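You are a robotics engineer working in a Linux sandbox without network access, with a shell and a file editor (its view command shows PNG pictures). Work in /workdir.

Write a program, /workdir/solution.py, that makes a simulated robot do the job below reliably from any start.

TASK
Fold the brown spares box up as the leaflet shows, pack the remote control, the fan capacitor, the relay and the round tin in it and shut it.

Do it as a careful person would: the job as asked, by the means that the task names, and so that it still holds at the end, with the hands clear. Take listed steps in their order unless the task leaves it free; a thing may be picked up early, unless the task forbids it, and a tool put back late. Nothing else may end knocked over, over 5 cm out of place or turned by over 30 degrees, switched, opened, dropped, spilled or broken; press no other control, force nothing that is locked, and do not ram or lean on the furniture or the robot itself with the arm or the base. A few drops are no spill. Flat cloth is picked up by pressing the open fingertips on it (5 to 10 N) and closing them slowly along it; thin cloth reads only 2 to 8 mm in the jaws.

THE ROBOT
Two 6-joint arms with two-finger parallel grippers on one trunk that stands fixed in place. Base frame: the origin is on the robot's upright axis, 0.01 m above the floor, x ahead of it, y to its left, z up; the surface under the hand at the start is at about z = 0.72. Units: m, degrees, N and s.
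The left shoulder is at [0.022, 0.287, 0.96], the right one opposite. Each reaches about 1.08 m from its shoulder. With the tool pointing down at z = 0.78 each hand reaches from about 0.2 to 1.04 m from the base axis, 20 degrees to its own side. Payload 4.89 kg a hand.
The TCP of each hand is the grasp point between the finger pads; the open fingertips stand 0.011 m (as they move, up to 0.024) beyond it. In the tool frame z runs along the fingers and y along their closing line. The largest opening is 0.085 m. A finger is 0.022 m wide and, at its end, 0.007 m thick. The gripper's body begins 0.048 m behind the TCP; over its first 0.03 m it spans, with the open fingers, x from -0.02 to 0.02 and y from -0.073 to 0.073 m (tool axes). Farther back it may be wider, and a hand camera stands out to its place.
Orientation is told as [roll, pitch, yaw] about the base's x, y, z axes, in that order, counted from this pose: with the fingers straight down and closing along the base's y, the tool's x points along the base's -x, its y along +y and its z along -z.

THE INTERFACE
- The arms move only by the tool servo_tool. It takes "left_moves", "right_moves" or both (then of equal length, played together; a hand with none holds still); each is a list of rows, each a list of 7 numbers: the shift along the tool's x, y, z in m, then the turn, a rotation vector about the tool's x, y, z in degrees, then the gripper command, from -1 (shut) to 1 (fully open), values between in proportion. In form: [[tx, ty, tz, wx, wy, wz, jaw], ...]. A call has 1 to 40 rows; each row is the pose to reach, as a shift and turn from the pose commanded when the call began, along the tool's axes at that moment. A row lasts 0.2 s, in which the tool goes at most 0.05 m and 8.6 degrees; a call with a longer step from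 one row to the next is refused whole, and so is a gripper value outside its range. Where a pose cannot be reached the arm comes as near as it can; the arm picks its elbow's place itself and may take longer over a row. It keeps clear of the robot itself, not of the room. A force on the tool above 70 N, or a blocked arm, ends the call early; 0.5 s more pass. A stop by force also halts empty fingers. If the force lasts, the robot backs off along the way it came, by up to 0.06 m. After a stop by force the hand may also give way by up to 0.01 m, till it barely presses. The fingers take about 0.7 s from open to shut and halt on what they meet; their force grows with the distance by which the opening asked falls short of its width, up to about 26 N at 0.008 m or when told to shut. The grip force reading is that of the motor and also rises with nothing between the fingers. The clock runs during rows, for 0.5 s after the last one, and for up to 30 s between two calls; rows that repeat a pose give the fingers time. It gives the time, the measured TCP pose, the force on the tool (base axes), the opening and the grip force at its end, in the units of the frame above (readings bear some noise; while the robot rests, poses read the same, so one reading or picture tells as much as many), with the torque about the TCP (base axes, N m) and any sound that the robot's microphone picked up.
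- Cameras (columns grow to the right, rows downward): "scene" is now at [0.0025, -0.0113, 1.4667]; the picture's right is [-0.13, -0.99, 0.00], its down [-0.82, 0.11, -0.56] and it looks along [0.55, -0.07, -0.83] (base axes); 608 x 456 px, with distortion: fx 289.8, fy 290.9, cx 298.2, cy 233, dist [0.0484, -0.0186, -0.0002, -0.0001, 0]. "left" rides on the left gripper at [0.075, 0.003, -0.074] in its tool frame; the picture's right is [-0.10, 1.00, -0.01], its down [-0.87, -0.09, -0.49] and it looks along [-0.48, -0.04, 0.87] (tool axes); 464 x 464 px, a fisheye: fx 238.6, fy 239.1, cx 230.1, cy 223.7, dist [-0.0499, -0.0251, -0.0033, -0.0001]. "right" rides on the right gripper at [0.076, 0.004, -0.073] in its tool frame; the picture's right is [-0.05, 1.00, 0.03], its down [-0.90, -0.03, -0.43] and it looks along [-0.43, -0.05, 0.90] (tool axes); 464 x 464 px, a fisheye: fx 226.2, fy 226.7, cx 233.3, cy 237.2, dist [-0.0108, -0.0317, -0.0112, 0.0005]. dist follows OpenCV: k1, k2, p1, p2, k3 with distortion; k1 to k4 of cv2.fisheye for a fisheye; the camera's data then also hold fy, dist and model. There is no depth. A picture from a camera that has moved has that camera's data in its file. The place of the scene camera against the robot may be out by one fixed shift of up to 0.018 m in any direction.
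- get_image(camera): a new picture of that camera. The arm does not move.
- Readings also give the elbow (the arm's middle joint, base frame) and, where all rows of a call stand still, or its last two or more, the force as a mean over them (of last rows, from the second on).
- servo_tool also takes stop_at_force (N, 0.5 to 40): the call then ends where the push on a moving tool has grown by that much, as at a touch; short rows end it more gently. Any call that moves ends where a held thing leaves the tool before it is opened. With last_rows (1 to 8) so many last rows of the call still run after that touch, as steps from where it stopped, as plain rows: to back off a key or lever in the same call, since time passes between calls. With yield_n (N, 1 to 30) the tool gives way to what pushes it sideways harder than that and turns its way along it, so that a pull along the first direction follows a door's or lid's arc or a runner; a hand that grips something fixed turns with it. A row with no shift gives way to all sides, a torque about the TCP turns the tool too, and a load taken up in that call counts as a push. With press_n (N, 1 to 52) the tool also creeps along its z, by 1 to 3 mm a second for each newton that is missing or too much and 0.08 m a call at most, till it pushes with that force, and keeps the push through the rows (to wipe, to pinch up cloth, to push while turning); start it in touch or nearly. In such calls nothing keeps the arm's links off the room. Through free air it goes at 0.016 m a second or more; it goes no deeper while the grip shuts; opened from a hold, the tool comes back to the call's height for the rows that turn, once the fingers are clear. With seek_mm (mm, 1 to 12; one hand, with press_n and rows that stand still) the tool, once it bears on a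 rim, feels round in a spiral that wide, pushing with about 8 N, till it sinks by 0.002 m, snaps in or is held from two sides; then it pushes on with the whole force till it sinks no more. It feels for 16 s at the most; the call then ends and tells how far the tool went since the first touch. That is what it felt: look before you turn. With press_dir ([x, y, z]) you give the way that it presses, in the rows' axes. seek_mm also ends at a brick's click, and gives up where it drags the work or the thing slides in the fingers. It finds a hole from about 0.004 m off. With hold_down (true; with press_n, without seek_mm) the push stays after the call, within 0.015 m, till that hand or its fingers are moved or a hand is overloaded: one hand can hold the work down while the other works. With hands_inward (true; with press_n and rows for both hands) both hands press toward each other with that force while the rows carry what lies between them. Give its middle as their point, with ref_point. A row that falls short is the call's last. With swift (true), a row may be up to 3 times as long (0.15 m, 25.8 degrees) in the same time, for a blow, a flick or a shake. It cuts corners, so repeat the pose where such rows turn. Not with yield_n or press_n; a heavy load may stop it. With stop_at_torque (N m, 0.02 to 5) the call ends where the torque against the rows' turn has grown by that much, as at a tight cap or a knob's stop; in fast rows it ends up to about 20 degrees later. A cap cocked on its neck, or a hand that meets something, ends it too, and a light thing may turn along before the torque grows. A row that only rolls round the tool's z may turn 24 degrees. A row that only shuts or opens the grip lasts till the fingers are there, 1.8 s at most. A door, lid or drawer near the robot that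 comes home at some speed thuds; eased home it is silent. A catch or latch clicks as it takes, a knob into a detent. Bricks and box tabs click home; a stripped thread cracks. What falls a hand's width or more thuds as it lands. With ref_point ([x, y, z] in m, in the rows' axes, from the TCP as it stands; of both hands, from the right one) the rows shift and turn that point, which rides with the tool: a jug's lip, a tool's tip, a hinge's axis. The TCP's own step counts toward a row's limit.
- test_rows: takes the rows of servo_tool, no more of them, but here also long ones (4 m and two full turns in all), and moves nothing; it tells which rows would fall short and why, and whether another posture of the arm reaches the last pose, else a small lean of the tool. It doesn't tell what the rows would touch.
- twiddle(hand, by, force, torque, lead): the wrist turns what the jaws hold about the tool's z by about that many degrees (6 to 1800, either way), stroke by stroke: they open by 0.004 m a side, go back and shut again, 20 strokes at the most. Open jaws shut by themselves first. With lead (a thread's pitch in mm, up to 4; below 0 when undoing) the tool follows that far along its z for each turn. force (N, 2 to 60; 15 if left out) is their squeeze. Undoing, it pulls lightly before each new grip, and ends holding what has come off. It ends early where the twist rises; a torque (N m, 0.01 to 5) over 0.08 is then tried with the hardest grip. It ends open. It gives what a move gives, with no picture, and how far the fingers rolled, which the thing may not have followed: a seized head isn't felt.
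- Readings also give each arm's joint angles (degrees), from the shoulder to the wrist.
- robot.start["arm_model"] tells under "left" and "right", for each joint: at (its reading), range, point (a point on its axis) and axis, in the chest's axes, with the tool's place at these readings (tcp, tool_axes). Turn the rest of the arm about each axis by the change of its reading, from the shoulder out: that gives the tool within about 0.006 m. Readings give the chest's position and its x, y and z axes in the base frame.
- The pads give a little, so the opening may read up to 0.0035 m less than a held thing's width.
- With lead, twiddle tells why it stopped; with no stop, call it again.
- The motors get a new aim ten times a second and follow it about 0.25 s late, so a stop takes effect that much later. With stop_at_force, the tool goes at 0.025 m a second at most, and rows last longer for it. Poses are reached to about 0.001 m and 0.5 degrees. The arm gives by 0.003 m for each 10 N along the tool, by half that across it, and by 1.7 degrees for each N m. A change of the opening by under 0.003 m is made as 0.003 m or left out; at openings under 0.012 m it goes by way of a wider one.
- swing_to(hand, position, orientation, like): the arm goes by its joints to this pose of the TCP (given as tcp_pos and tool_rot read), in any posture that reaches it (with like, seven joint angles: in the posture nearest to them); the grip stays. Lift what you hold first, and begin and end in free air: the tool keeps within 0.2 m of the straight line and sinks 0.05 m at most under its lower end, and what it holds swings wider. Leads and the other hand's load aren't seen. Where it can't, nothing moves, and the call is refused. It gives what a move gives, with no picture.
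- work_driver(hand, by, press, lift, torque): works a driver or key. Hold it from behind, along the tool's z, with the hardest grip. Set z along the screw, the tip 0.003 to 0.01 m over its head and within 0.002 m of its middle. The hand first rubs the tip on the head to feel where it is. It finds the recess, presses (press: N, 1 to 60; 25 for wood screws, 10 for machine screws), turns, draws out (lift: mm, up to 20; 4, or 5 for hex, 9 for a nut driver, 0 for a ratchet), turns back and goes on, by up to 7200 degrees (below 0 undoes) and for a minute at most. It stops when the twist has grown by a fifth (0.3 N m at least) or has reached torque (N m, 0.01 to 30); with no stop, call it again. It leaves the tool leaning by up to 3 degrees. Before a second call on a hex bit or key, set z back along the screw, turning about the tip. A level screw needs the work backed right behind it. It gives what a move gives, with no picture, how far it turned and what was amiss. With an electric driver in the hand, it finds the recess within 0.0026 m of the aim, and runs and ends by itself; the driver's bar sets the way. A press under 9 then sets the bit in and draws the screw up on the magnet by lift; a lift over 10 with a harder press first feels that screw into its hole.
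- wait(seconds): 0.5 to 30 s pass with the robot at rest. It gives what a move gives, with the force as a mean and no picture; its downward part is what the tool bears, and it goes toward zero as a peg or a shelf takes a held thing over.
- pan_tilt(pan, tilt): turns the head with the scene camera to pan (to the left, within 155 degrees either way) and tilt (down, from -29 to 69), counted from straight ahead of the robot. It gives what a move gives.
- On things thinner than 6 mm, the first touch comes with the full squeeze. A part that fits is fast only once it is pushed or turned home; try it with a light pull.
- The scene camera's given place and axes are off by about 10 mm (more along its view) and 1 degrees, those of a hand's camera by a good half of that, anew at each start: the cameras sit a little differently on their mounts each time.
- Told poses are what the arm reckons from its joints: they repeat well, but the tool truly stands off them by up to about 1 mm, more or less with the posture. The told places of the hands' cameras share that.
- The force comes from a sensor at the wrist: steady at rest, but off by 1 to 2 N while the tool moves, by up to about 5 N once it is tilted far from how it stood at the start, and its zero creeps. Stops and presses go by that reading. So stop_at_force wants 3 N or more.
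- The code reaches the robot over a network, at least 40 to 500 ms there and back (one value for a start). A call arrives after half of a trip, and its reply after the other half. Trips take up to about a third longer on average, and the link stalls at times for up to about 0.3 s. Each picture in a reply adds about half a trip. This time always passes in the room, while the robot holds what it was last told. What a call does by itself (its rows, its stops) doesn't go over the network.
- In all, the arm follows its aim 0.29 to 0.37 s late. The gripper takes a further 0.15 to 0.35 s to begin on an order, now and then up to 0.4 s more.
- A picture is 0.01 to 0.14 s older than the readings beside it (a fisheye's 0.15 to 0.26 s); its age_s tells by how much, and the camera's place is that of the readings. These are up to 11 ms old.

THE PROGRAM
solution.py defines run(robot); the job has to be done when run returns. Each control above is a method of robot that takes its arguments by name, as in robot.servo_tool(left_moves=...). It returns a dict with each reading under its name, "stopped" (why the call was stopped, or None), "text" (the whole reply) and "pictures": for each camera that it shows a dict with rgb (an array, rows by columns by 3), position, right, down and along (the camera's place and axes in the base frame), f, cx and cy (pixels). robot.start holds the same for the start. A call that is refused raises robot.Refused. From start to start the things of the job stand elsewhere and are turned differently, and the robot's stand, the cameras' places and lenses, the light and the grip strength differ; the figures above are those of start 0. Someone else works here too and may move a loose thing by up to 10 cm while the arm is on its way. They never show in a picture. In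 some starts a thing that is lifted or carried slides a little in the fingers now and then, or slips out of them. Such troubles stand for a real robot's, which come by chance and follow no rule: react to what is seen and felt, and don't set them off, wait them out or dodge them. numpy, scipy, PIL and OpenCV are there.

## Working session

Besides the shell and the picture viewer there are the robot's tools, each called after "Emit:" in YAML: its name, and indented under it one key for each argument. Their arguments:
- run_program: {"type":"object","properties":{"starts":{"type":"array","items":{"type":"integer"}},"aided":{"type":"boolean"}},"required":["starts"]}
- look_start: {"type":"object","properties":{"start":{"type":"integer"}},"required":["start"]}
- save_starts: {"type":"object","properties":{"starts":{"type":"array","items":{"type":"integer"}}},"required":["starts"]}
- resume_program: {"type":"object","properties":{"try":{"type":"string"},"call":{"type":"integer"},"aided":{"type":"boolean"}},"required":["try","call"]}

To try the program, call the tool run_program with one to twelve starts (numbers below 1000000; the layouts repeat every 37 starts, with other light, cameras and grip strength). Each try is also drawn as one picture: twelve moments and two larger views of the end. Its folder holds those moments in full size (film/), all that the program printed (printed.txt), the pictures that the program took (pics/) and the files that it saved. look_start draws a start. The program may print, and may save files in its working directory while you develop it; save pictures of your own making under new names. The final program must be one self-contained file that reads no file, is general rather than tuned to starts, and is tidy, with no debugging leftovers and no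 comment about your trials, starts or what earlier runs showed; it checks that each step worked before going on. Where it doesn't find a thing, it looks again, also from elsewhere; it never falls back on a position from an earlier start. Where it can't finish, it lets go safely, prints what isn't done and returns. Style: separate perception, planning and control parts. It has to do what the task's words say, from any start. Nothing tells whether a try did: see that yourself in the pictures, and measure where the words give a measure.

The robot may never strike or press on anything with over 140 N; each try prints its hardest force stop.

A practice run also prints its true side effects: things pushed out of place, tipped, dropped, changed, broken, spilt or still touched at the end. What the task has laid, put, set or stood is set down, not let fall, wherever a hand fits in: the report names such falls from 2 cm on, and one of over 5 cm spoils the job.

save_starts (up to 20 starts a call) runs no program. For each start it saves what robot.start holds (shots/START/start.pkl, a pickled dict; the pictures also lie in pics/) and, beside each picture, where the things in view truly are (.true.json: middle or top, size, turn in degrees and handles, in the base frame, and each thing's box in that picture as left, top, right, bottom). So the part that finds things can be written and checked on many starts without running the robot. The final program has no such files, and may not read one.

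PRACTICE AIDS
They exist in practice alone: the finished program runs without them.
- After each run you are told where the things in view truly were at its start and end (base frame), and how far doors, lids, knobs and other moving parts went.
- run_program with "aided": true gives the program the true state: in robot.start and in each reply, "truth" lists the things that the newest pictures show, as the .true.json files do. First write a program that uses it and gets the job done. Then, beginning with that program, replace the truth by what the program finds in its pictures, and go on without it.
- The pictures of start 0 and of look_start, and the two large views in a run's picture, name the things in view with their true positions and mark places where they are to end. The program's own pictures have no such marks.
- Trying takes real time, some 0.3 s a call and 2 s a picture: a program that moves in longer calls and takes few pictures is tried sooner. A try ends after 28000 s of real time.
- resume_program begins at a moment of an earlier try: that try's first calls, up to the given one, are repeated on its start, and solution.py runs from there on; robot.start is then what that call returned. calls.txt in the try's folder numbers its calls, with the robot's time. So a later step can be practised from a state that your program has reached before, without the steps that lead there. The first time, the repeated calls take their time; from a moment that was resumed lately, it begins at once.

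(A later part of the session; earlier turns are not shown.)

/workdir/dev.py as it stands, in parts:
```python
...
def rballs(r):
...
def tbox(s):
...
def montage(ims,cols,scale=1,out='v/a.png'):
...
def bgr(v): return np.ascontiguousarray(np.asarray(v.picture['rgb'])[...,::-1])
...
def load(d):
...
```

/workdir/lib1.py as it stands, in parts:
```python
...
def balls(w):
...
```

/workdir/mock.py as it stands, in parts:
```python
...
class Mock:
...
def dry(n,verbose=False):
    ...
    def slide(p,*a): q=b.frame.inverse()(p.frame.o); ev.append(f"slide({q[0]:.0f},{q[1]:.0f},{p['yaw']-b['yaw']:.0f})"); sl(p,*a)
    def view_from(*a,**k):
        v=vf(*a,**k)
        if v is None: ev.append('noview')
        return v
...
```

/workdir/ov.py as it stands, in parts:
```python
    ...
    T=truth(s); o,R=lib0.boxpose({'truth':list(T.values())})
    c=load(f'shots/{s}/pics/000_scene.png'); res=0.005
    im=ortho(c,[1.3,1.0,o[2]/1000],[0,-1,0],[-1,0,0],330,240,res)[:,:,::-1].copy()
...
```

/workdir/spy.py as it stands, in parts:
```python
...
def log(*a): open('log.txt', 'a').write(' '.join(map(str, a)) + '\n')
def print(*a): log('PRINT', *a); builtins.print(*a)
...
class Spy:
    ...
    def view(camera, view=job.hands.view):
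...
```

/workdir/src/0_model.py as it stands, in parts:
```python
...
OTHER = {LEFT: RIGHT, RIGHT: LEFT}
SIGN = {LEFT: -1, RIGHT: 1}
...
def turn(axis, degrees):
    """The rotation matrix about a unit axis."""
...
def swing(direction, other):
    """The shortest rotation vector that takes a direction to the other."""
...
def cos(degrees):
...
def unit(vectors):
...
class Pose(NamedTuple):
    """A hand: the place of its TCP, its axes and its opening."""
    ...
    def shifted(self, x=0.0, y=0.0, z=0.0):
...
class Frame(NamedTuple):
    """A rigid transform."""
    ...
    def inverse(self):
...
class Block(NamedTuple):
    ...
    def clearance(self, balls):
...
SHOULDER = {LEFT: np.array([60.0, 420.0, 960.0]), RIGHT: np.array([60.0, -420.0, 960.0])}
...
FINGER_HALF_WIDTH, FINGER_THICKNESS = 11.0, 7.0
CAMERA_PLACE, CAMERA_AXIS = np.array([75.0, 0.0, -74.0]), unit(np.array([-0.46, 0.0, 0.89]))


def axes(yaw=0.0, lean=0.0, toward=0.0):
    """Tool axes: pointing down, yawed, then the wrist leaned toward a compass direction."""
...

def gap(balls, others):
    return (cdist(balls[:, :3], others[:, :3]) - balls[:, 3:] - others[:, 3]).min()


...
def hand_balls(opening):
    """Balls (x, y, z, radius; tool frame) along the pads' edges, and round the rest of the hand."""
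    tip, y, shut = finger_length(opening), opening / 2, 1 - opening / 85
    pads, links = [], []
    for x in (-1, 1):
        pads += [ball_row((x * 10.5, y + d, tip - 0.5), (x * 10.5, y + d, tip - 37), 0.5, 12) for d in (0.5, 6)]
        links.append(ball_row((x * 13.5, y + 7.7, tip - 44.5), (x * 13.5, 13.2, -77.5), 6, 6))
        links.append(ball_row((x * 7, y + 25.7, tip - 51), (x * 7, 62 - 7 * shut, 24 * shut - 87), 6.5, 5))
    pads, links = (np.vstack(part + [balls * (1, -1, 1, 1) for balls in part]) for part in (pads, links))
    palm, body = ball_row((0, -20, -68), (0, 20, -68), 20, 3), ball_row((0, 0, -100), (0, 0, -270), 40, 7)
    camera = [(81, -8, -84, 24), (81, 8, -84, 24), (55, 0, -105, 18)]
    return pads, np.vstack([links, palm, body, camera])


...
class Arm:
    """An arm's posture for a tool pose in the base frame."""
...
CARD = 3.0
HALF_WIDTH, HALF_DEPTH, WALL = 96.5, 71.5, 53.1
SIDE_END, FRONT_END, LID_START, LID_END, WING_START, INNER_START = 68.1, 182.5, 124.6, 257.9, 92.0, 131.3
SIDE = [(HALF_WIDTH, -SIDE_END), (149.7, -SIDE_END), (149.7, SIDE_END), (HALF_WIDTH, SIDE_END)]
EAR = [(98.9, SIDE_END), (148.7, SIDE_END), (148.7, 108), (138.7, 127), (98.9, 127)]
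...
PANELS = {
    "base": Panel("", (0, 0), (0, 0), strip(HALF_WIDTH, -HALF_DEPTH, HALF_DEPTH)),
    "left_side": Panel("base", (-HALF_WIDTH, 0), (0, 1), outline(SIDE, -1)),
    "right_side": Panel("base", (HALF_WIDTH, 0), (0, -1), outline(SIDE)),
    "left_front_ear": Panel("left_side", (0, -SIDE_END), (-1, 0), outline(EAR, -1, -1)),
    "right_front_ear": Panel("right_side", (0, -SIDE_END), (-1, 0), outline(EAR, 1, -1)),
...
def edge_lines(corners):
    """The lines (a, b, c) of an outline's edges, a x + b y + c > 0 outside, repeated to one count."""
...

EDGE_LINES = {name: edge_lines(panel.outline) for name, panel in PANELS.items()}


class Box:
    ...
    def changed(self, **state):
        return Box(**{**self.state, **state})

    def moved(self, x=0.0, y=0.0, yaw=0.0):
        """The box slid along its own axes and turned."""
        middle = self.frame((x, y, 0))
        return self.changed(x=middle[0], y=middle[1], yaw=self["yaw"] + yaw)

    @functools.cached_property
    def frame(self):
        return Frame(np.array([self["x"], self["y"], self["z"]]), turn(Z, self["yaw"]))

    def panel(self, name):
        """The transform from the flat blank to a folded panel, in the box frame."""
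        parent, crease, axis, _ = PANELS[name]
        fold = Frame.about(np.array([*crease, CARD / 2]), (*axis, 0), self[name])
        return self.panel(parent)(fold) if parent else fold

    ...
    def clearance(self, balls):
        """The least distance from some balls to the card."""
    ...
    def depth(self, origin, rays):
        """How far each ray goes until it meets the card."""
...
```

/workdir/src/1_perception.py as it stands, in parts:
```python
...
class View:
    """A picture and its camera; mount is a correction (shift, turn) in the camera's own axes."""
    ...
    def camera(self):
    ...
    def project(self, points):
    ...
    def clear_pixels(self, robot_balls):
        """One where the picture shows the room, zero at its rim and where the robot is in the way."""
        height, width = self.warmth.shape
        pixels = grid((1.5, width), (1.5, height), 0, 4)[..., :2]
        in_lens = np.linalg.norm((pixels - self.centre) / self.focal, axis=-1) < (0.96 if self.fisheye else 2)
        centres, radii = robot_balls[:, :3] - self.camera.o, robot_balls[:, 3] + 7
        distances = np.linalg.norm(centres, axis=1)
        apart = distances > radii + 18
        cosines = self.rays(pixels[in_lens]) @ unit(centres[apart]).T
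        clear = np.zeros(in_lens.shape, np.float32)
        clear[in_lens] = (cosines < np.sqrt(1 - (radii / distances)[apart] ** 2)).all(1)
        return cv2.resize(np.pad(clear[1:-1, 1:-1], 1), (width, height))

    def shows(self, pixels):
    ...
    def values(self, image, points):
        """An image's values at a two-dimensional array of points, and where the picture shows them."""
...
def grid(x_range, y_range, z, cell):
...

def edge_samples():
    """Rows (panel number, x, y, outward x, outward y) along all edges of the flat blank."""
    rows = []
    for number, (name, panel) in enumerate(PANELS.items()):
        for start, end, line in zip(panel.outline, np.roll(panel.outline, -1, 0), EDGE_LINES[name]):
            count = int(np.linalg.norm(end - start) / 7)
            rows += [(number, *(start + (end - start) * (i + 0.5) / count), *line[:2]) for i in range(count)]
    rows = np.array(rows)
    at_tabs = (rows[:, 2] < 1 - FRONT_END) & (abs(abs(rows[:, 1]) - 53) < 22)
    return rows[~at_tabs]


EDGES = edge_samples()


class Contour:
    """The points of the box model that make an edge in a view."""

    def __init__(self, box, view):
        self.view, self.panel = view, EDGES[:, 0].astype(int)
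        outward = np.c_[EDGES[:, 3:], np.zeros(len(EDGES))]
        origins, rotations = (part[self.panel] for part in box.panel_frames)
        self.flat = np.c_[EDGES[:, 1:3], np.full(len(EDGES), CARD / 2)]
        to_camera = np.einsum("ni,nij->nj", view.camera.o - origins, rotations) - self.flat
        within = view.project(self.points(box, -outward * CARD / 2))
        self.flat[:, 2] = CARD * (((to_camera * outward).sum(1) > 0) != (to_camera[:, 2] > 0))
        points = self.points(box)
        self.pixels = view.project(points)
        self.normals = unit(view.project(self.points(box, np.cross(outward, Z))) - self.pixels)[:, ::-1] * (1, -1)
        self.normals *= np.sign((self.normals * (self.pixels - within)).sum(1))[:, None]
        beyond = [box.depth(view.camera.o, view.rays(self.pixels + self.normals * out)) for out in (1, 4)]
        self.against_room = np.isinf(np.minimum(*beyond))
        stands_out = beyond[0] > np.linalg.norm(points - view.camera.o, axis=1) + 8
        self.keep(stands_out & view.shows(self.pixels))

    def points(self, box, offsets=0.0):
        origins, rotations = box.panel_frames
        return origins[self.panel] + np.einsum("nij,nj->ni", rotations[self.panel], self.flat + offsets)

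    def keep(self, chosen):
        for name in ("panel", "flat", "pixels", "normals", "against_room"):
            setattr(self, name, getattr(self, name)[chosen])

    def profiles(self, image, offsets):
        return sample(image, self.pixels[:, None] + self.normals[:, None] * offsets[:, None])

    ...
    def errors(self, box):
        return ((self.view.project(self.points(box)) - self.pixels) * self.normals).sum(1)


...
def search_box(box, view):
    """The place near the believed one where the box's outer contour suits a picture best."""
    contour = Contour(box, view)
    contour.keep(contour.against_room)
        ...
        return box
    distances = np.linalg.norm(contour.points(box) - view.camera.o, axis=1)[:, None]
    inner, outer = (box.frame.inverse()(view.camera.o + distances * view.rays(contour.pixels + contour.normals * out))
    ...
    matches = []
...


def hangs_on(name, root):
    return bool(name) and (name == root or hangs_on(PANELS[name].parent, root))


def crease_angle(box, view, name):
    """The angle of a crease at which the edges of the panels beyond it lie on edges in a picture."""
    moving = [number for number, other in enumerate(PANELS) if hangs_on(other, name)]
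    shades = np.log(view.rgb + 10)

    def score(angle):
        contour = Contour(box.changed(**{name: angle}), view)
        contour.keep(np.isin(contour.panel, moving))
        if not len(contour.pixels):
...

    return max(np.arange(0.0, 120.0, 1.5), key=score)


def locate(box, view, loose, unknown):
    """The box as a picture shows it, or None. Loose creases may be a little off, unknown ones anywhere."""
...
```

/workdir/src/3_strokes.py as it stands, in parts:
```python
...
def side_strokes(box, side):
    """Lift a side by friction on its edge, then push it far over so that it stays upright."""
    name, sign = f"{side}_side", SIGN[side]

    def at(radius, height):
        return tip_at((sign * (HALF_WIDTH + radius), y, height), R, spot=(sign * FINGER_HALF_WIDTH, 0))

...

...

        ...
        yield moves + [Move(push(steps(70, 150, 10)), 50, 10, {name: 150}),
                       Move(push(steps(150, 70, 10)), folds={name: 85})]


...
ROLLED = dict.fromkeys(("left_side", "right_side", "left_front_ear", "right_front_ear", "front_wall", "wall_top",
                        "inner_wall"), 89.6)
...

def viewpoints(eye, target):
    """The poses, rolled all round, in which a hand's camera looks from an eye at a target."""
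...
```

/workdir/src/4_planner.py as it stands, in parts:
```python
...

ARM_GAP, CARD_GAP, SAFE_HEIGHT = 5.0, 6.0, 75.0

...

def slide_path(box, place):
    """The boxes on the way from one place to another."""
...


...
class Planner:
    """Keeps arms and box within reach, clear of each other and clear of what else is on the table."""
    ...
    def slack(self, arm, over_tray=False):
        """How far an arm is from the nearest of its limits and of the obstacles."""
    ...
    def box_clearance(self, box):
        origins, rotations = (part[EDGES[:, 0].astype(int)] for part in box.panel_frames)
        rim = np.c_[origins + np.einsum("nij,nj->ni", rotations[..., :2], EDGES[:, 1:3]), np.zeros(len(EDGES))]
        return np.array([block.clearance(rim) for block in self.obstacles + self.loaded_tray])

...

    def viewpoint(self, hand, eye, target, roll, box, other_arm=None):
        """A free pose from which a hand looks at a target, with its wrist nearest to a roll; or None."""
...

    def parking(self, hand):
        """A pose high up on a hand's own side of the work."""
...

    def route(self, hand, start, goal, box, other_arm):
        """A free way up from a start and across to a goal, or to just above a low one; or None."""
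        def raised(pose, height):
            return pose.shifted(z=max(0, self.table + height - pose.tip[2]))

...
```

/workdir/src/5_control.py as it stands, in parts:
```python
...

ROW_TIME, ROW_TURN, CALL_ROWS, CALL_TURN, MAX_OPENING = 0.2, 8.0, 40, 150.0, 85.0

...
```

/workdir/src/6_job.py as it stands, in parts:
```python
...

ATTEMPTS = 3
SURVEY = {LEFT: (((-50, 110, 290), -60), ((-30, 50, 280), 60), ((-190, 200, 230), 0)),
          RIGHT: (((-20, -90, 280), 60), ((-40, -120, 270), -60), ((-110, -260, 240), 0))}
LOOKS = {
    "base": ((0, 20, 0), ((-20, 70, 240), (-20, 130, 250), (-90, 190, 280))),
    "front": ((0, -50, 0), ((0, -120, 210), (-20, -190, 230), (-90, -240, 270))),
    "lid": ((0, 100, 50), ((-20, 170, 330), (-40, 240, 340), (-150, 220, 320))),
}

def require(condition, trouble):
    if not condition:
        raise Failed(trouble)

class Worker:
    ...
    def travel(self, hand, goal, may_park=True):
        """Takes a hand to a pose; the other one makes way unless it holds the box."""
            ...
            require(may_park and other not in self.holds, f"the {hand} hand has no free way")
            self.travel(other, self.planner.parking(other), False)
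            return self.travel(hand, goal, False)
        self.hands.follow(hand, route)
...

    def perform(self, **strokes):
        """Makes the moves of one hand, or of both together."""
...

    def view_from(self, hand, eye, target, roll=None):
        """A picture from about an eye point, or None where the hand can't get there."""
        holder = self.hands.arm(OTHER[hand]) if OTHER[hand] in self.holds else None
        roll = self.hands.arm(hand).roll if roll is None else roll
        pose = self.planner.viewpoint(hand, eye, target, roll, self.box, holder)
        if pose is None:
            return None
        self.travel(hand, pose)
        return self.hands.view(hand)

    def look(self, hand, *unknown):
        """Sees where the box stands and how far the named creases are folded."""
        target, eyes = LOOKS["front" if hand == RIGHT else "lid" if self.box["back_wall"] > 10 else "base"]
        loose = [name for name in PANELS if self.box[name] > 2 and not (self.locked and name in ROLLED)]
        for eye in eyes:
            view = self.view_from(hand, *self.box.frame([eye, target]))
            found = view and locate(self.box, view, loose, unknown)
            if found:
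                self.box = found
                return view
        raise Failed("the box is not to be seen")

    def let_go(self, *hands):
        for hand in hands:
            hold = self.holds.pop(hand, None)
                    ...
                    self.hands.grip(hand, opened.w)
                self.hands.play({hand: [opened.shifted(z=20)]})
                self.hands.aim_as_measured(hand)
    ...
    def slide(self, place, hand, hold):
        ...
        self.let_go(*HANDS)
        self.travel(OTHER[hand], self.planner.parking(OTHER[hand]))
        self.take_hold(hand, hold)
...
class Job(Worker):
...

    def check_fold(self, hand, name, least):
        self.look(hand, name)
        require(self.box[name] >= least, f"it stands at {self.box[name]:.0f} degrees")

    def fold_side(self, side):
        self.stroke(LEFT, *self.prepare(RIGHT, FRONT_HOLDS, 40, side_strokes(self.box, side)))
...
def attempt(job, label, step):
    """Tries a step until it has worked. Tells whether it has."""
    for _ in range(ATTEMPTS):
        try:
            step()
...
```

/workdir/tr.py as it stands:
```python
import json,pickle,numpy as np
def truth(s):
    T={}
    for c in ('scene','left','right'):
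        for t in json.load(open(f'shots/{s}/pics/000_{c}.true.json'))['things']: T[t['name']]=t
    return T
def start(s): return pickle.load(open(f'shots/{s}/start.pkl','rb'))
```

View /workdir/v/a.png

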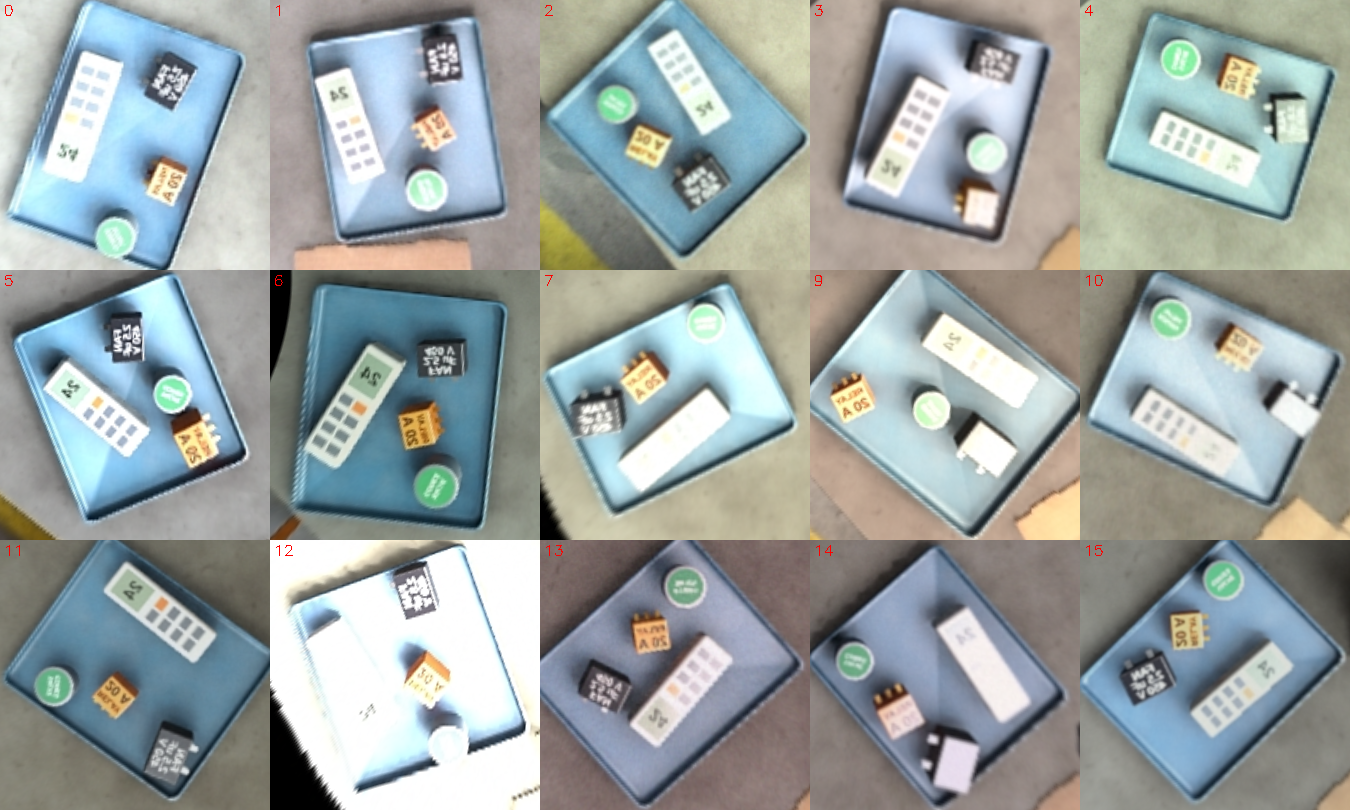

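```bash
cd /workdir && python3 - <<'E'
from dev import *
SC=pickle.load(open('scenes.pkl','rb'))
C=[]
for s in range(37):
    r=start(s); v=View(r['pictures']['scene'],rballs(r)); F=Frame(*SC[s][0]); sz=SC[s][1]
    g=grid((-240,240),(-175,175),0,1.0); P=F(np.stack([g[...,2]-sz[0]/2,-g[...,0],-g[...,1]],-1))
    im,seen=v.values(bgr(v),P); q=v.project(P); C.append((seen.mean()*np.linalg.norm(q[175,0]-q[175,-1]),s,im))
C.sort(key=lambda c:-c[0]); print([(round(c[0]),c[1]) for c in C[:6]])
montage([c[2] for c in C[:6]],3)
E
ls runs/00[1-3]*/pics | head -40
```

```text
[(141, 33), (126, 3), (126, 11), (123, 5), (119, 29), (114, 1)]
000_left.json
000_left.png
000_right.json
000_right.png
000_scene.json
000_scene.png
```

View /workdir/v/a.png

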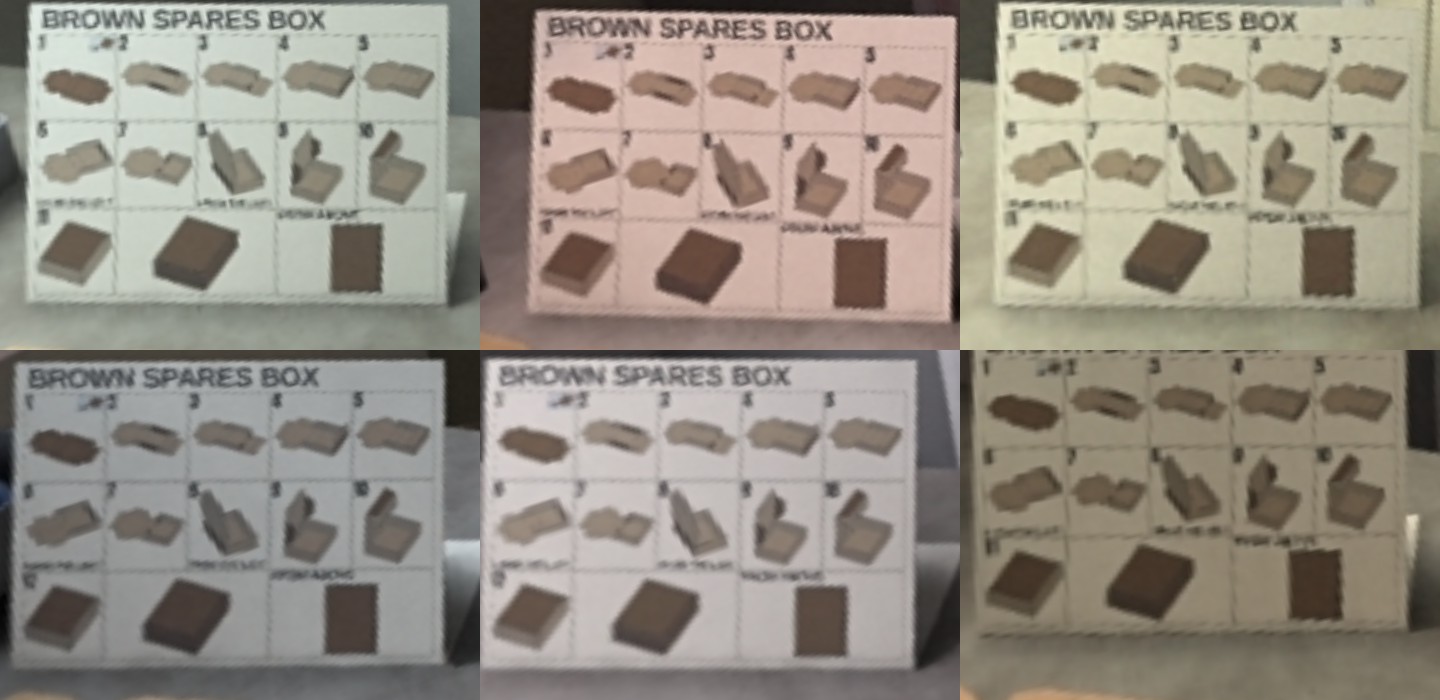

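```bash
cd /workdir && cat > ed.py <<'E'
import glob
def sub(f,a,b,n=1):
    f=glob.glob(f'src/{f}*')[0] if len(f)==1 else f; s=open(f).read(); assert s.count(a)==n or (n==0 and a in s),(f,s.count(a),a); open(f,'w').write(s.replace(a,b))
def between(f,a,b,new):
    f=glob.glob(f'src/{f}*')[0] if len(f)==1 else f; s=open(f).read(); assert s.count(a)==1,(s.count(a),a); i=s.index(a); j=s.index(b,i+len(a)) if b else len(s); open(f,'w').write(s[:i]+new+s[j:])
E
python3 - <<'E'
from ed import *
# ---- model
sub('0','''CAMERA_PLACE, CAMERA_AXIS = np.array([75.0, 0.0, -74.0]), unit(np.array([-0.46, 0.0, 0.89]))
''','''CAMERA_PLACE = np.array([75.0, 0.0, -74.0])
CAMERA_AXIS, CLEAR_SIGHT = unit(np.array([[-0.46, 0.0, 0.89], [-0.3, 0.0, 0.95]]))
MAX_OPENING = 85.0
''')
sub('5','ROW_TIME, ROW_TURN, CALL_ROWS, CALL_TURN, MAX_OPENING = 0.2, 8.0, 40, 150.0, 85.0','ROW_TIME, ROW_TURN, CALL_ROWS, CALL_TURN = 0.2, 8.0, 40, 150.0')
sub('0','1 - opening / 85','1 - opening / MAX_OPENING')
sub('0','''EDGE_LINES = {name: edge_lines(panel.outline) for name, panel in PANELS.items()}
''','''def edge_samples():
    """Points along all edges of the flat blank: their panels' numbers, their places and outward directions."""
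    rows = []
    for number, (name, panel) in enumerate(PANELS.items()):
        for start, end, line in zip(panel.outline, np.roll(panel.outline, -1, 0), EDGE_LINES[name]):
            count = int(np.linalg.norm(end - start) / 7)
            rows += [(number, *(start + (end - start) * (i + 0.5) / count), CARD / 2, *line[:2], 0)
                     for i in range(count)]
    rows = np.array(rows)
    rows = rows[(rows[:, 2] > 1 - FRONT_END) | (abs(abs(rows[:, 1]) - TAB_MIDDLE) > TAB_HALF_WIDTH)]
    return rows[:, 0].astype(int), rows[:, 1:4], rows[:, 4:]


EDGE_LINES = {name: edge_lines(panel.outline) for name, panel in PANELS.items()}
EDGE_PANELS, EDGE_POINTS, EDGE_OUTWARD = edge_samples()


def edges_beyond(crease):
    """The numbers of the edge points that turn with a crease."""
    def turns(name):
        return bool(name) and (name == crease or turns(PANELS[name].parent))

    return np.flatnonzero(np.array([turns(name) for name in PANELS])[EDGE_PANELS])
''')
sub('0','SIDE = [(HALF','TAB_MIDDLE, TAB_HALF_WIDTH = 53.0, 22.0\nSIDE = [(HALF')
sub('0','''    @functools.cached_property
    def planes(self):''','''    def rim(self, offsets=0.0, edges=slice(None)):
        """Edge points in the base frame, offset along the axes of their panels."""
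        origins, rotations = (part[EDGE_PANELS[edges]] for part in self.panel_frames)
        return origins + np.einsum("nij,nj->ni", rotations, EDGE_POINTS[edges] + offsets)

    @functools.cached_property
    def planes(self):''')
sub('0','''def gap(balls, others):''','''def hidden(eye, rays, balls):
    """Which rays from an eye pass through or close by balls, other than those round the eye itself."""
    centres, radii = balls[:, :3] - eye, balls[:, 3] + 7
    distances = np.linalg.norm(centres, axis=1)
    apart = distances > radii + 18
    return (rays @ unit(centres[apart]).T > np.sqrt(1 - (radii / distances)[apart] ** 2)).any(1)


def gap(balls, others):''')
# ---- perception
between('1','        centres, radii = robot_balls','        return cv2.resize','''        clear = np.zeros(in_lens.shape, np.float32)
        clear[in_lens] = ~hidden(self.camera.o, self.rays(pixels[in_lens]), robot_balls)
''')
between('1','def edge_samples','    def profiles','''class Contour:
    """The points of the box model that make an edge in a view."""

    def __init__(self, box, view):
        self.view, self.edges = view, np.arange(len(EDGE_POINTS))
        eye, middles = view.camera.o, box.rim()
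        edge_seen, top_seen = (((box.rim(way) - middles) * (eye - middles)).sum(1) > 0 for way in (EDGE_OUTWARD, Z))
        self.corners = np.outer(np.where(edge_seen == top_seen, -CARD / 2, CARD / 2), Z)
        self.pixels, along, within = (view.project(box.rim(offsets)) for offsets in (
            self.corners, self.corners + np.cross(EDGE_OUTWARD, Z), -EDGE_OUTWARD * CARD / 2))
        self.normals = unit(along - self.pixels)[:, ::-1] * (1, -1)
        self.normals *= np.sign((self.normals * (self.pixels - within)).sum(1))[:, None]
        beyond = [box.depth(eye, view.rays(self.pixels + self.normals * out)) for out in (1, 4)]
        self.against_room = np.isinf(np.minimum(*beyond))
        self.keep((beyond[0] > np.linalg.norm(middles - eye, axis=1) + 8) & view.shows(self.pixels))

    def keep(self, chosen):
        for name in ("edges", "corners", "pixels", "normals", "against_room"):
            setattr(self, name, getattr(self, name)[chosen])

''')
sub('1','self.view.project(self.points(box))','self.view.project(box.rim(self.corners, self.edges))')
sub('1','contour.points(box) - view','box.rim()[contour.edges] - view')
between('1','def hangs_on','def crease_angle','')
sub('1','''    moving = [number for number, other in enumerate(PANELS) if hangs_on(other, name)]
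''','')
sub('1','np.isin(contour.panel, moving)','np.isin(contour.edges, edges_beyond(name))')
sub('1','np.arange(0.0, 120.0, 1.5)','np.arange(-15.0, 120.0, 1.5)')
# ---- strokes
between('3','def viewpoints',None,'''def looking(eye, target):
    """The poses, rolled all round, in which a hand's camera sees a target from an eye."""
    for yaw in range(0, 360, 30):
        R = turn(swing(axes(yaw) @ CLEAR_SIGHT, unit(target - eye)), 1) @ axes(yaw)
        yield Pose(eye - R @ CAMERA_PLACE, R, MAX_OPENING)
''')
sub('3','''folds={name: 85})]''','''folds={name: 85, **ears})]''')
sub('3','''    name, sign = f"{side}_side", SIGN[side]

    def at(radius, height)''','''    name, sign = f"{side}_side", SIGN[side]
    ears = dict.fromkeys((f"{side}_front_ear", f"{side}_back_ear"), -12)

    def at(radius, height)''')
# ---- planner
between('4','        origins, rotations = (part[EDGES','        return np.array([block','        rim = np.insert(box.rim(), 3, 0, 1)\n')
between('4','    def viewpoint(','    def parking','''    def free_looks(self, hand, eye, target, box, other_balls):
        """The poses, with their arms, in which a hand has room to look from an eye at a target."""
        for pose in looking(eye, target):
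            arm = Arm(hand, pose)
            if (self.slack(arm) > 0 and box.clearance(arm.balls) > 20
                    and all(gap(arm.balls, balls) > 2 * ARM_GAP for balls in other_balls)):
                yield pose, arm

    def viewpoint(self, hand, eye, target, roll, box):
        """A pose that looks at a target from as near an eye as the arm allows, its wrist nearest to a roll."""
        outward = unit((eye - SHOULDER[hand]) * (1, 1, 0))
        for shift in (0, -30, 30, -60, 60, -100, 100, -150, 150):
            looks = list(self.free_looks(hand, eye + outward * shift, target, box, []))
            if looks:
                return min(looks, key=lambda look: abs(look[1].roll - roll))[0]
        return None

    def best_viewpoints(self, hand, now, box, creases, other_balls):
        """Poses that show the box's place and some creases, the most telling first and all well apart."""
        rim, roll, ranked = box.rim(), Arm(hand, now).roll, []
        target = np.mean([rim.mean(0)] + [rim[edges_beyond(name)].mean(0) for name in creases], 0)
        height = max(rim[:, 2].max() - self.table, WALL) + VIEW_DISTANCE
        for eye in box.frame(grid((-210, 131), (-280, 281), height, 80)).reshape(-1, 3):
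            rays, shifts = edge_shifts(box, eye, ("x", "y", "yaw", *creases))
            for pose, arm in self.free_looks(hand, eye, target, box, other_balls):
                seen = (rays @ pose.R @ CAMERA_AXIS > cos(48)) & ~hidden(eye, rays, np.vstack([arm.balls, *other_balls]))
                variance = np.trace(np.linalg.inv(shifts[seen].T @ shifts[seen] + 0.01 * np.eye(shifts.shape[1])))
                effort = np.linalg.norm(pose.p - now.p) + 3 * abs(arm.roll - roll)
                ranked.append((np.log(variance) + effort / 2500, eye, pose))
        while ranked:
            _, eye, pose = min(ranked, key=lambda option: option[0])
            ranked = [option for option in ranked if np.linalg.norm(option[1] - eye) > 100]
            yield pose

''')
sub('4','ARM_GAP, CARD_GAP, SAFE_HEIGHT = 5.0, 6.0, 75.0','ARM_GAP, CARD_GAP, SAFE_HEIGHT, VIEW_DISTANCE = 5.0, 6.0, 80.0, 180.0')
sub('4','def slide_path','''def edge_shifts(box, eye, names):
    """The rays from an eye to the box's edges, and how visibly each edge shifts with each named value."""
    points = box.rim()
    rays, distances = unit(points - eye), np.linalg.norm(points - eye, axis=1)
    across = unit(np.cross(rays, box.rim(np.cross(EDGE_OUTWARD, Z)) - points))
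    across *= np.sign((across * (box.rim(EDGE_OUTWARD) - points)).sum(1))[:, None]
    beyond = np.min([box.depth(eye, unit(points + across * out - eye)) for out in (3, 8)], 0)
    contrast = np.where(np.isinf(beyond), 1, 0.4 * (beyond > distances + 8))
    shifts = [((box.changed(**{name: box[name] + 1}).rim() - points) * across).sum(1) for name in names]
    return rays, np.transpose(shifts * contrast * np.minimum(1, 250 / distances))


def slide_path''')
# ---- job
between('6','LOOKS = {','\n\ndef require','')
between('6','    def view_from','    def let_go','''    def view_from(self, hand, eye, target, roll=None):
        """A picture from about an eye point, or None where the hand can't get there."""
        pose = self.planner.viewpoint(hand, eye, target, self.hands.arm(hand).roll if roll is None else roll, self.box)
        if pose is None:
            return None
        self.travel(hand, pose)
        return self.hands.view(hand)

    def sightings(self, hand, *unknown):
        """Looks at the box from one side after another; yields each time its place and the creases are seen."""
        loose = [name for name in PANELS if abs(self.box[name]) > 2 and not (self.locked and name in ROLLED)]
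        holder = [self.hands.arm(other).balls for other in self.holds]
        poses = self.planner.best_viewpoints(hand, self.hands.aim[hand], self.box, unknown, holder)
        for pose in itertools.islice(poses, ATTEMPTS):
            self.travel(hand, pose)
            found = locate(self.box, self.hands.view(hand), loose, unknown)
            if found:
                self.box = found
                yield found

    def look(self, hand):
        require(any(self.sightings(hand)), "the box is not to be seen")

''')
sub('6','opened.shifted(z=20)','opened.shifted(z=38)')
between('6','    def check_fold','    def fold_side','''    def check_fold(self, hand, name, least):
        require(any(box[name] >= least for box in self.sightings(hand, name)), "the fold isn't seen to have stayed")

''')
sub('6','ATTEMPTS):\n            self.travel','LOOKS):\n            self.travel')
sub('6','ATTEMPTS = 3','ATTEMPTS, LOOKS = 3, 3')
E
python3 mock.py 0 6 7 18
```

```text
6: [7 gap-2] [11 slide(0,0,45)] T=609 calls=253 cpu=15
7: [0 FAIL the right hand has no free way] T=22 calls=10 cpu=0
18: [0 FAIL the right hand has no free way] T=22 calls=10 cpu=0
0: [11 slide(0,0,45)] T=609 calls=252 cpu=16
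```

```bash
cd /workdir && cat > t1.py <<'E'
from mock import *
orig=Planner.route
def route(self,hand,start,goal,box,other):
    r=orig(self,hand,start,goal,box,other)
    if r is None:
        for nm,p in (('start',start),('goal',goal)):
            a=Arm(hand,p); print(hand,nm,p.p,box.frame.inverse()(p.p),'far',a.far_slack,'near',a.near_slack,'roll',a.roll,[b.clearance(a.balls) for b in self.obstacles],gap(a.balls,other.balls))
    return r
Planner.route=route
for n in (7,18,22): dry(n)
E
python3 t1.py
```

```text
7: [0 FAIL the right hand has no free way] T=22 calls=10 cpu=0
18: [0 FAIL the right hand has no free way] T=22 calls=10 cpu=0
22: [0 FAIL the right hand has no free way] T=23 calls=11 cpu=0
```

```bash
cd /workdir && python3 - <<'E'
from dev import *
ims=[]
for s in (7,22,29,4,1,19):
    im=cv2.imread(f'shots/{s}/pics/000_scene.png'); b=tbox(s); cv2.putText(im,f"{s} {b['x']:.0f} {b['y']:.0f} {b['yaw']:.0f}",(5,440),0,.8,(0,255,255),2); ims.append(im)
montage(ims,3,.8)
E
```

```text
(no output)
```

View /workdir/v/a.png

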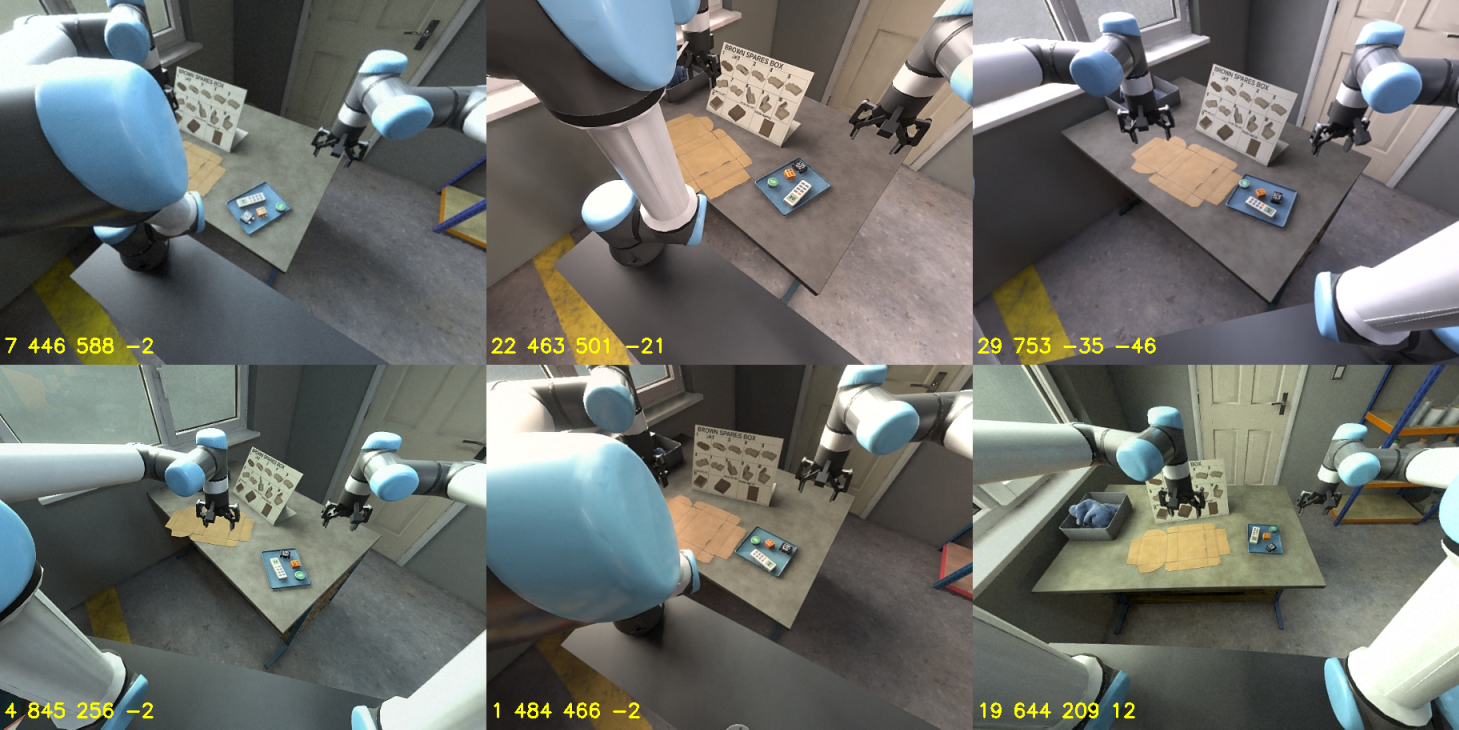

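```bash
cd /workdir && python3 - <<'E'
from ed import *
sub('4','def free_looks(self, hand, eye, target, box, other_balls)','def free_looks(self, hand, eye, target, box, other_arm)')
sub('4','''            if (self.slack(arm) > 0 and box.clearance(arm.balls) > 20
                    and all(gap(arm.balls, balls) > 2 * ARM_GAP for balls in other_balls)):''','''            if self.slack(arm) > 0 and min(box.clearance(arm.balls), gap(arm.balls, other_arm.balls)) > 15:''')
sub('4','def viewpoint(self, hand, eye, target, roll, box):','def viewpoint(self, hand, eye, target, roll, box, other_arm):')
sub('4','target, box, []))','target, box, other_arm))')
sub('4','creases, other_balls):','creases, other_arm):')
sub('4','''box, other_balls):
                seen = (rays @ pose.R @ CAMERA_AXIS > cos(48)) & ~hidden(eye, rays, np.vstack([arm.balls, *other_balls]))''','''box, other_arm):
                balls = np.vstack([arm.balls, other_arm.balls])
                seen = (rays @ pose.R @ CAMERA_AXIS > cos(48)) & ~hidden(eye, rays, balls)''')
between('6','    def view_from','        if pose is None','''    def view_from(self, hand, eye, target, roll=None):
        """A picture from about an eye point, or None where the hand can't get there."""
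        self.make_way(OTHER[hand])
        roll = self.hands.arm(hand).roll if roll is None else roll
        pose = self.planner.viewpoint(hand, eye, target, roll, self.box, self.hands.arm(OTHER[hand]))
''')
between('6','        holder = [self.hands','        for pose in','''        self.make_way(OTHER[hand])
        poses = self.planner.best_viewpoints(hand, self.hands.aim[hand], self.box, unknown, self.hands.arm(OTHER[hand]))
''')
sub('6','''    def perform(self''','''    def make_way(self, hand):
        """Parks a hand, unless it holds the box."""
        parking = self.planner.parking(hand)
        if hand not in self.holds and np.linalg.norm(self.hands.aim[hand].p - parking.p) > 30:
            self.travel(hand, parking)

    def perform(self''')
sub('6','self.travel(OTHER[hand], self.planner.parking(OTHER[hand]))','self.make_way(OTHER[hand])')
E
WHY=40 python3 mock.py 7 18 22 29 4 1 11 19 32 33 | cut -c1-900
```

```text
   left near-160 | near-171 | near-176 | near-144 | near-127 | near-142 | near-155 | near-164 | near-127 | near-111 | near-174 | near-178 | near-173 | near-160 | near-141 | near-120 | near-132 | near-141 | near-106 | near-91 | near-101 | near-112 | near-121 | near-88 | near-74 | near-138 | near-149 | near-158 | near-123 | near-107
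   right roll-2 | ok | ok | ok | roll-1 | ok | ok | ok | ok | ok | ok | ok | roll-1 | ok | ok | ok | ok | ok | ok | ok | ok | ok | ok | ok
18: [1 FAIL the hands can't get at the box] T=35 calls=18 cpu=2
22: [0 noview] [3 slide(25,0,0) FAIL the right hand has no free way] T=156 calls=62 cpu=4
   right far-94
   left ok | ok | ok | ok | ok | ok | ok | ok | ok | ok | ok | ok | card0-16 | ok | ok | card0-2 | ok | ok | ok | ok | ok | ok | ok | ok | ok | ok | ok | ok | ok | ok | ok | ok | ok | ok | ok | ok
   left near-154,roll-10 | near-154 | near-147,roll-1 | near-147 | near-136 | near-136 | near-139,roll-3 | near-139 | near-106 | near-106 | near-108 | near-108 | near-94,roll-0 | near-94 | near-99 | near-99 | near-45 | near-45 | near-51 | near-51 | near-45 | near-45 | near-52 | near-52 | near-1 | near-1 | near-7 | near-7 | near-8 | near-8 | near-15 | near-15
   right far-89
7: [4 slide(-15,-0,0)] [5 slide(-30,0,0)] [6 FAIL the hands can't get at the box] T=281 calls=114 cpu=7
   left far-79 | far-56 | far-34 | far-103 | far-127 | far-83 | far-60 | far-38 | far-107 | far-131 | far-76 | far-52 | far-30 | far-99 | far-123 | far-87 | far-64 | far-41 | far-111 | far-135 | far-92 | far-69 | far-46 | far-116 | far-140 | far-83 | far-60 | far-37 | far-107 | far-131
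   right ok | ok | ok | ok | roll-5 | ok | ok | ok | ok | ok | ok | roll-9 | ok | ok | ok | ok | roll-4 | ok | ok | ok | ok | ok | ok | roll-10
29: [2 FAIL the hands can't get at the box] T=95 calls=37 cpu=3
   right far-110,leaf-1 | far-107 | far-107 | far-92 | far-89 | far-92 | far-79 | far-80 | far-82
   left ok | ok | ok | ok | ok | ok | ok | ok | ok | ok | ok | ok | card0-16 | ok | ok | card0-2 | ok | ok | ok | ok | ok | ok | ok | ok | ok | ok | ok | ok | ok | ok | ok | ok | ok | ok | ok | ok
4: [4 FAIL the hands can't get at the box] T=174 calls=66 cpu=4
   right far-45,tray-1
   left ok | ok | ok | ok | ok | ok | ok | ok | ok | ok | ok | ok | card0-16 | ok | ok | card0-2 | ok | ok | ok | ok | ok | ok | ok | ok | ok | ok | ok | ok | ok | ok | ok | ok | ok | ok | ok | ok
   left near-146 | near-146 | near-163 | near-163 | near-109 | near-109 | near-124 | near-124 | near-117 | near-117 | near-128 | near-128 | near-87 | near-87 | near-100 | near-100 | near-60 | near-60 | near-69 | near-69 | near-45,roll-8 | near-45 | near-56,roll-5 | near-56 | near-11 | near-11 | near-21 | near-21 | near-8 | near-8 | near-18 | near-18
   right far-40
1: [1 slide(0,20,0)] [5 slide(-0,40,0)] [6 FAIL the hands can't get at the box] T=264 calls=105 cpu=6
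   right far-27
   left ok | near-50 | near-50 | near-50 | ok | ok | ok | ok | ok | ok | ok | ok | card0-16,near-81 | near-81 | near-81 | card0-2 | ok | ok | ok | ok | ok | ok | ok | ok | near-1 | near-1 | near-1 | ok | ok | ok | ok | ok | ok | ok | ok | ok
   left near-168 | near-168 | near-186 | near-186 | near-135 | near-135 | near-149 | near-149 | near-182 | near-182 | near-187 | near-187 | near-141 | near-141 | near-154 | near-154 | near-142,roll-4 | near-142 | near-149,roll-9 | near-149 | near-116 | near-116 | near-127 | near-127 | near-100 | near-100 | near-109 | near-109 | near-84,roll-8 | near-84 | near-95,roll-6 | near-95
   right far-23
11: [1 slide(50,0,0)] [4 slide(-15,-20,0)] [6 FAIL the hands can't get at the box] T=272 calls=105 cpu=7
   right roll-9
   left ok | ok | ok | ok | ok | ok | ok | ok | ok | ok | ok | ok | card0-16 | ok | ok | card0-2 | ok | ok | ok | ok | ok | ok | ok | ok | ok | ok | ok | ok | ok | ok | ok | ok | ok | ok | ok | ok
   left ok | ok | ok | ok | ok | ok | ok | ok | ok | ok | ok | ok | ok | ok | ok | ok | ok | ok | ok | ok | ok | ok | ok | ok | ok | ok | ok | ok | ok | ok | ok | ok
   right ok
19: [6 FAIL the hands can't get at the box] T=237 calls=89 cpu=6
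   right roll-9
   left ok | ok | ok | ok | ok | ok | ok | ok | ok | ok | ok | ok | card0-16 | ok | ok | card0-2 | ok | ok | ok | ok | ok | ok | ok | ok | ok | ok | ok | ok | ok | ok | ok | ok | ok | ok | ok | ok
   left ok | ok | ok | ok | ok | ok | ok | ok | ok | ok | ok | ok | ok | ok | ok | ok | ok | ok | ok | ok | ok | ok | ok | ok | ok | ok | ok | ok | ok | ok | ok | ok
   right ok
32: [6 FAIL the hands can't get at the box] T=237 calls=89 cpu=6
   right far-41,tray-6
   left ok | ok | ok | ok | ok | ok | ok | ok | ok | ok | ok | ok | card0-16 | ok | ok | card0-2 | ok | ok | ok | ok | ok | ok | ok | ok | ok | ok | ok | ok | ok | ok | ok | ok | ok | ok | ok | ok
   left near-114 | near-114 | near-130 | near-130 | near-80 | near-80 | near-95 | near-95 | near-101 | near-101 | near-115 | near-115 | near-69 | near-69 | near-82 | near-82 | near-54,roll-8 | near-54 | near-65,roll-9 | near-65 | near-34,roll-1 | near-34 | near-46,roll-3 | near-46 | near-8 | near-8 | near-19 | near-19 | roll-2 | ok | near-10 | near-10
   right far-35
33: [5 slide(0,20,0)] [6 FAIL the hands can't get at the box] T=260 calls=103 cpu=6
```

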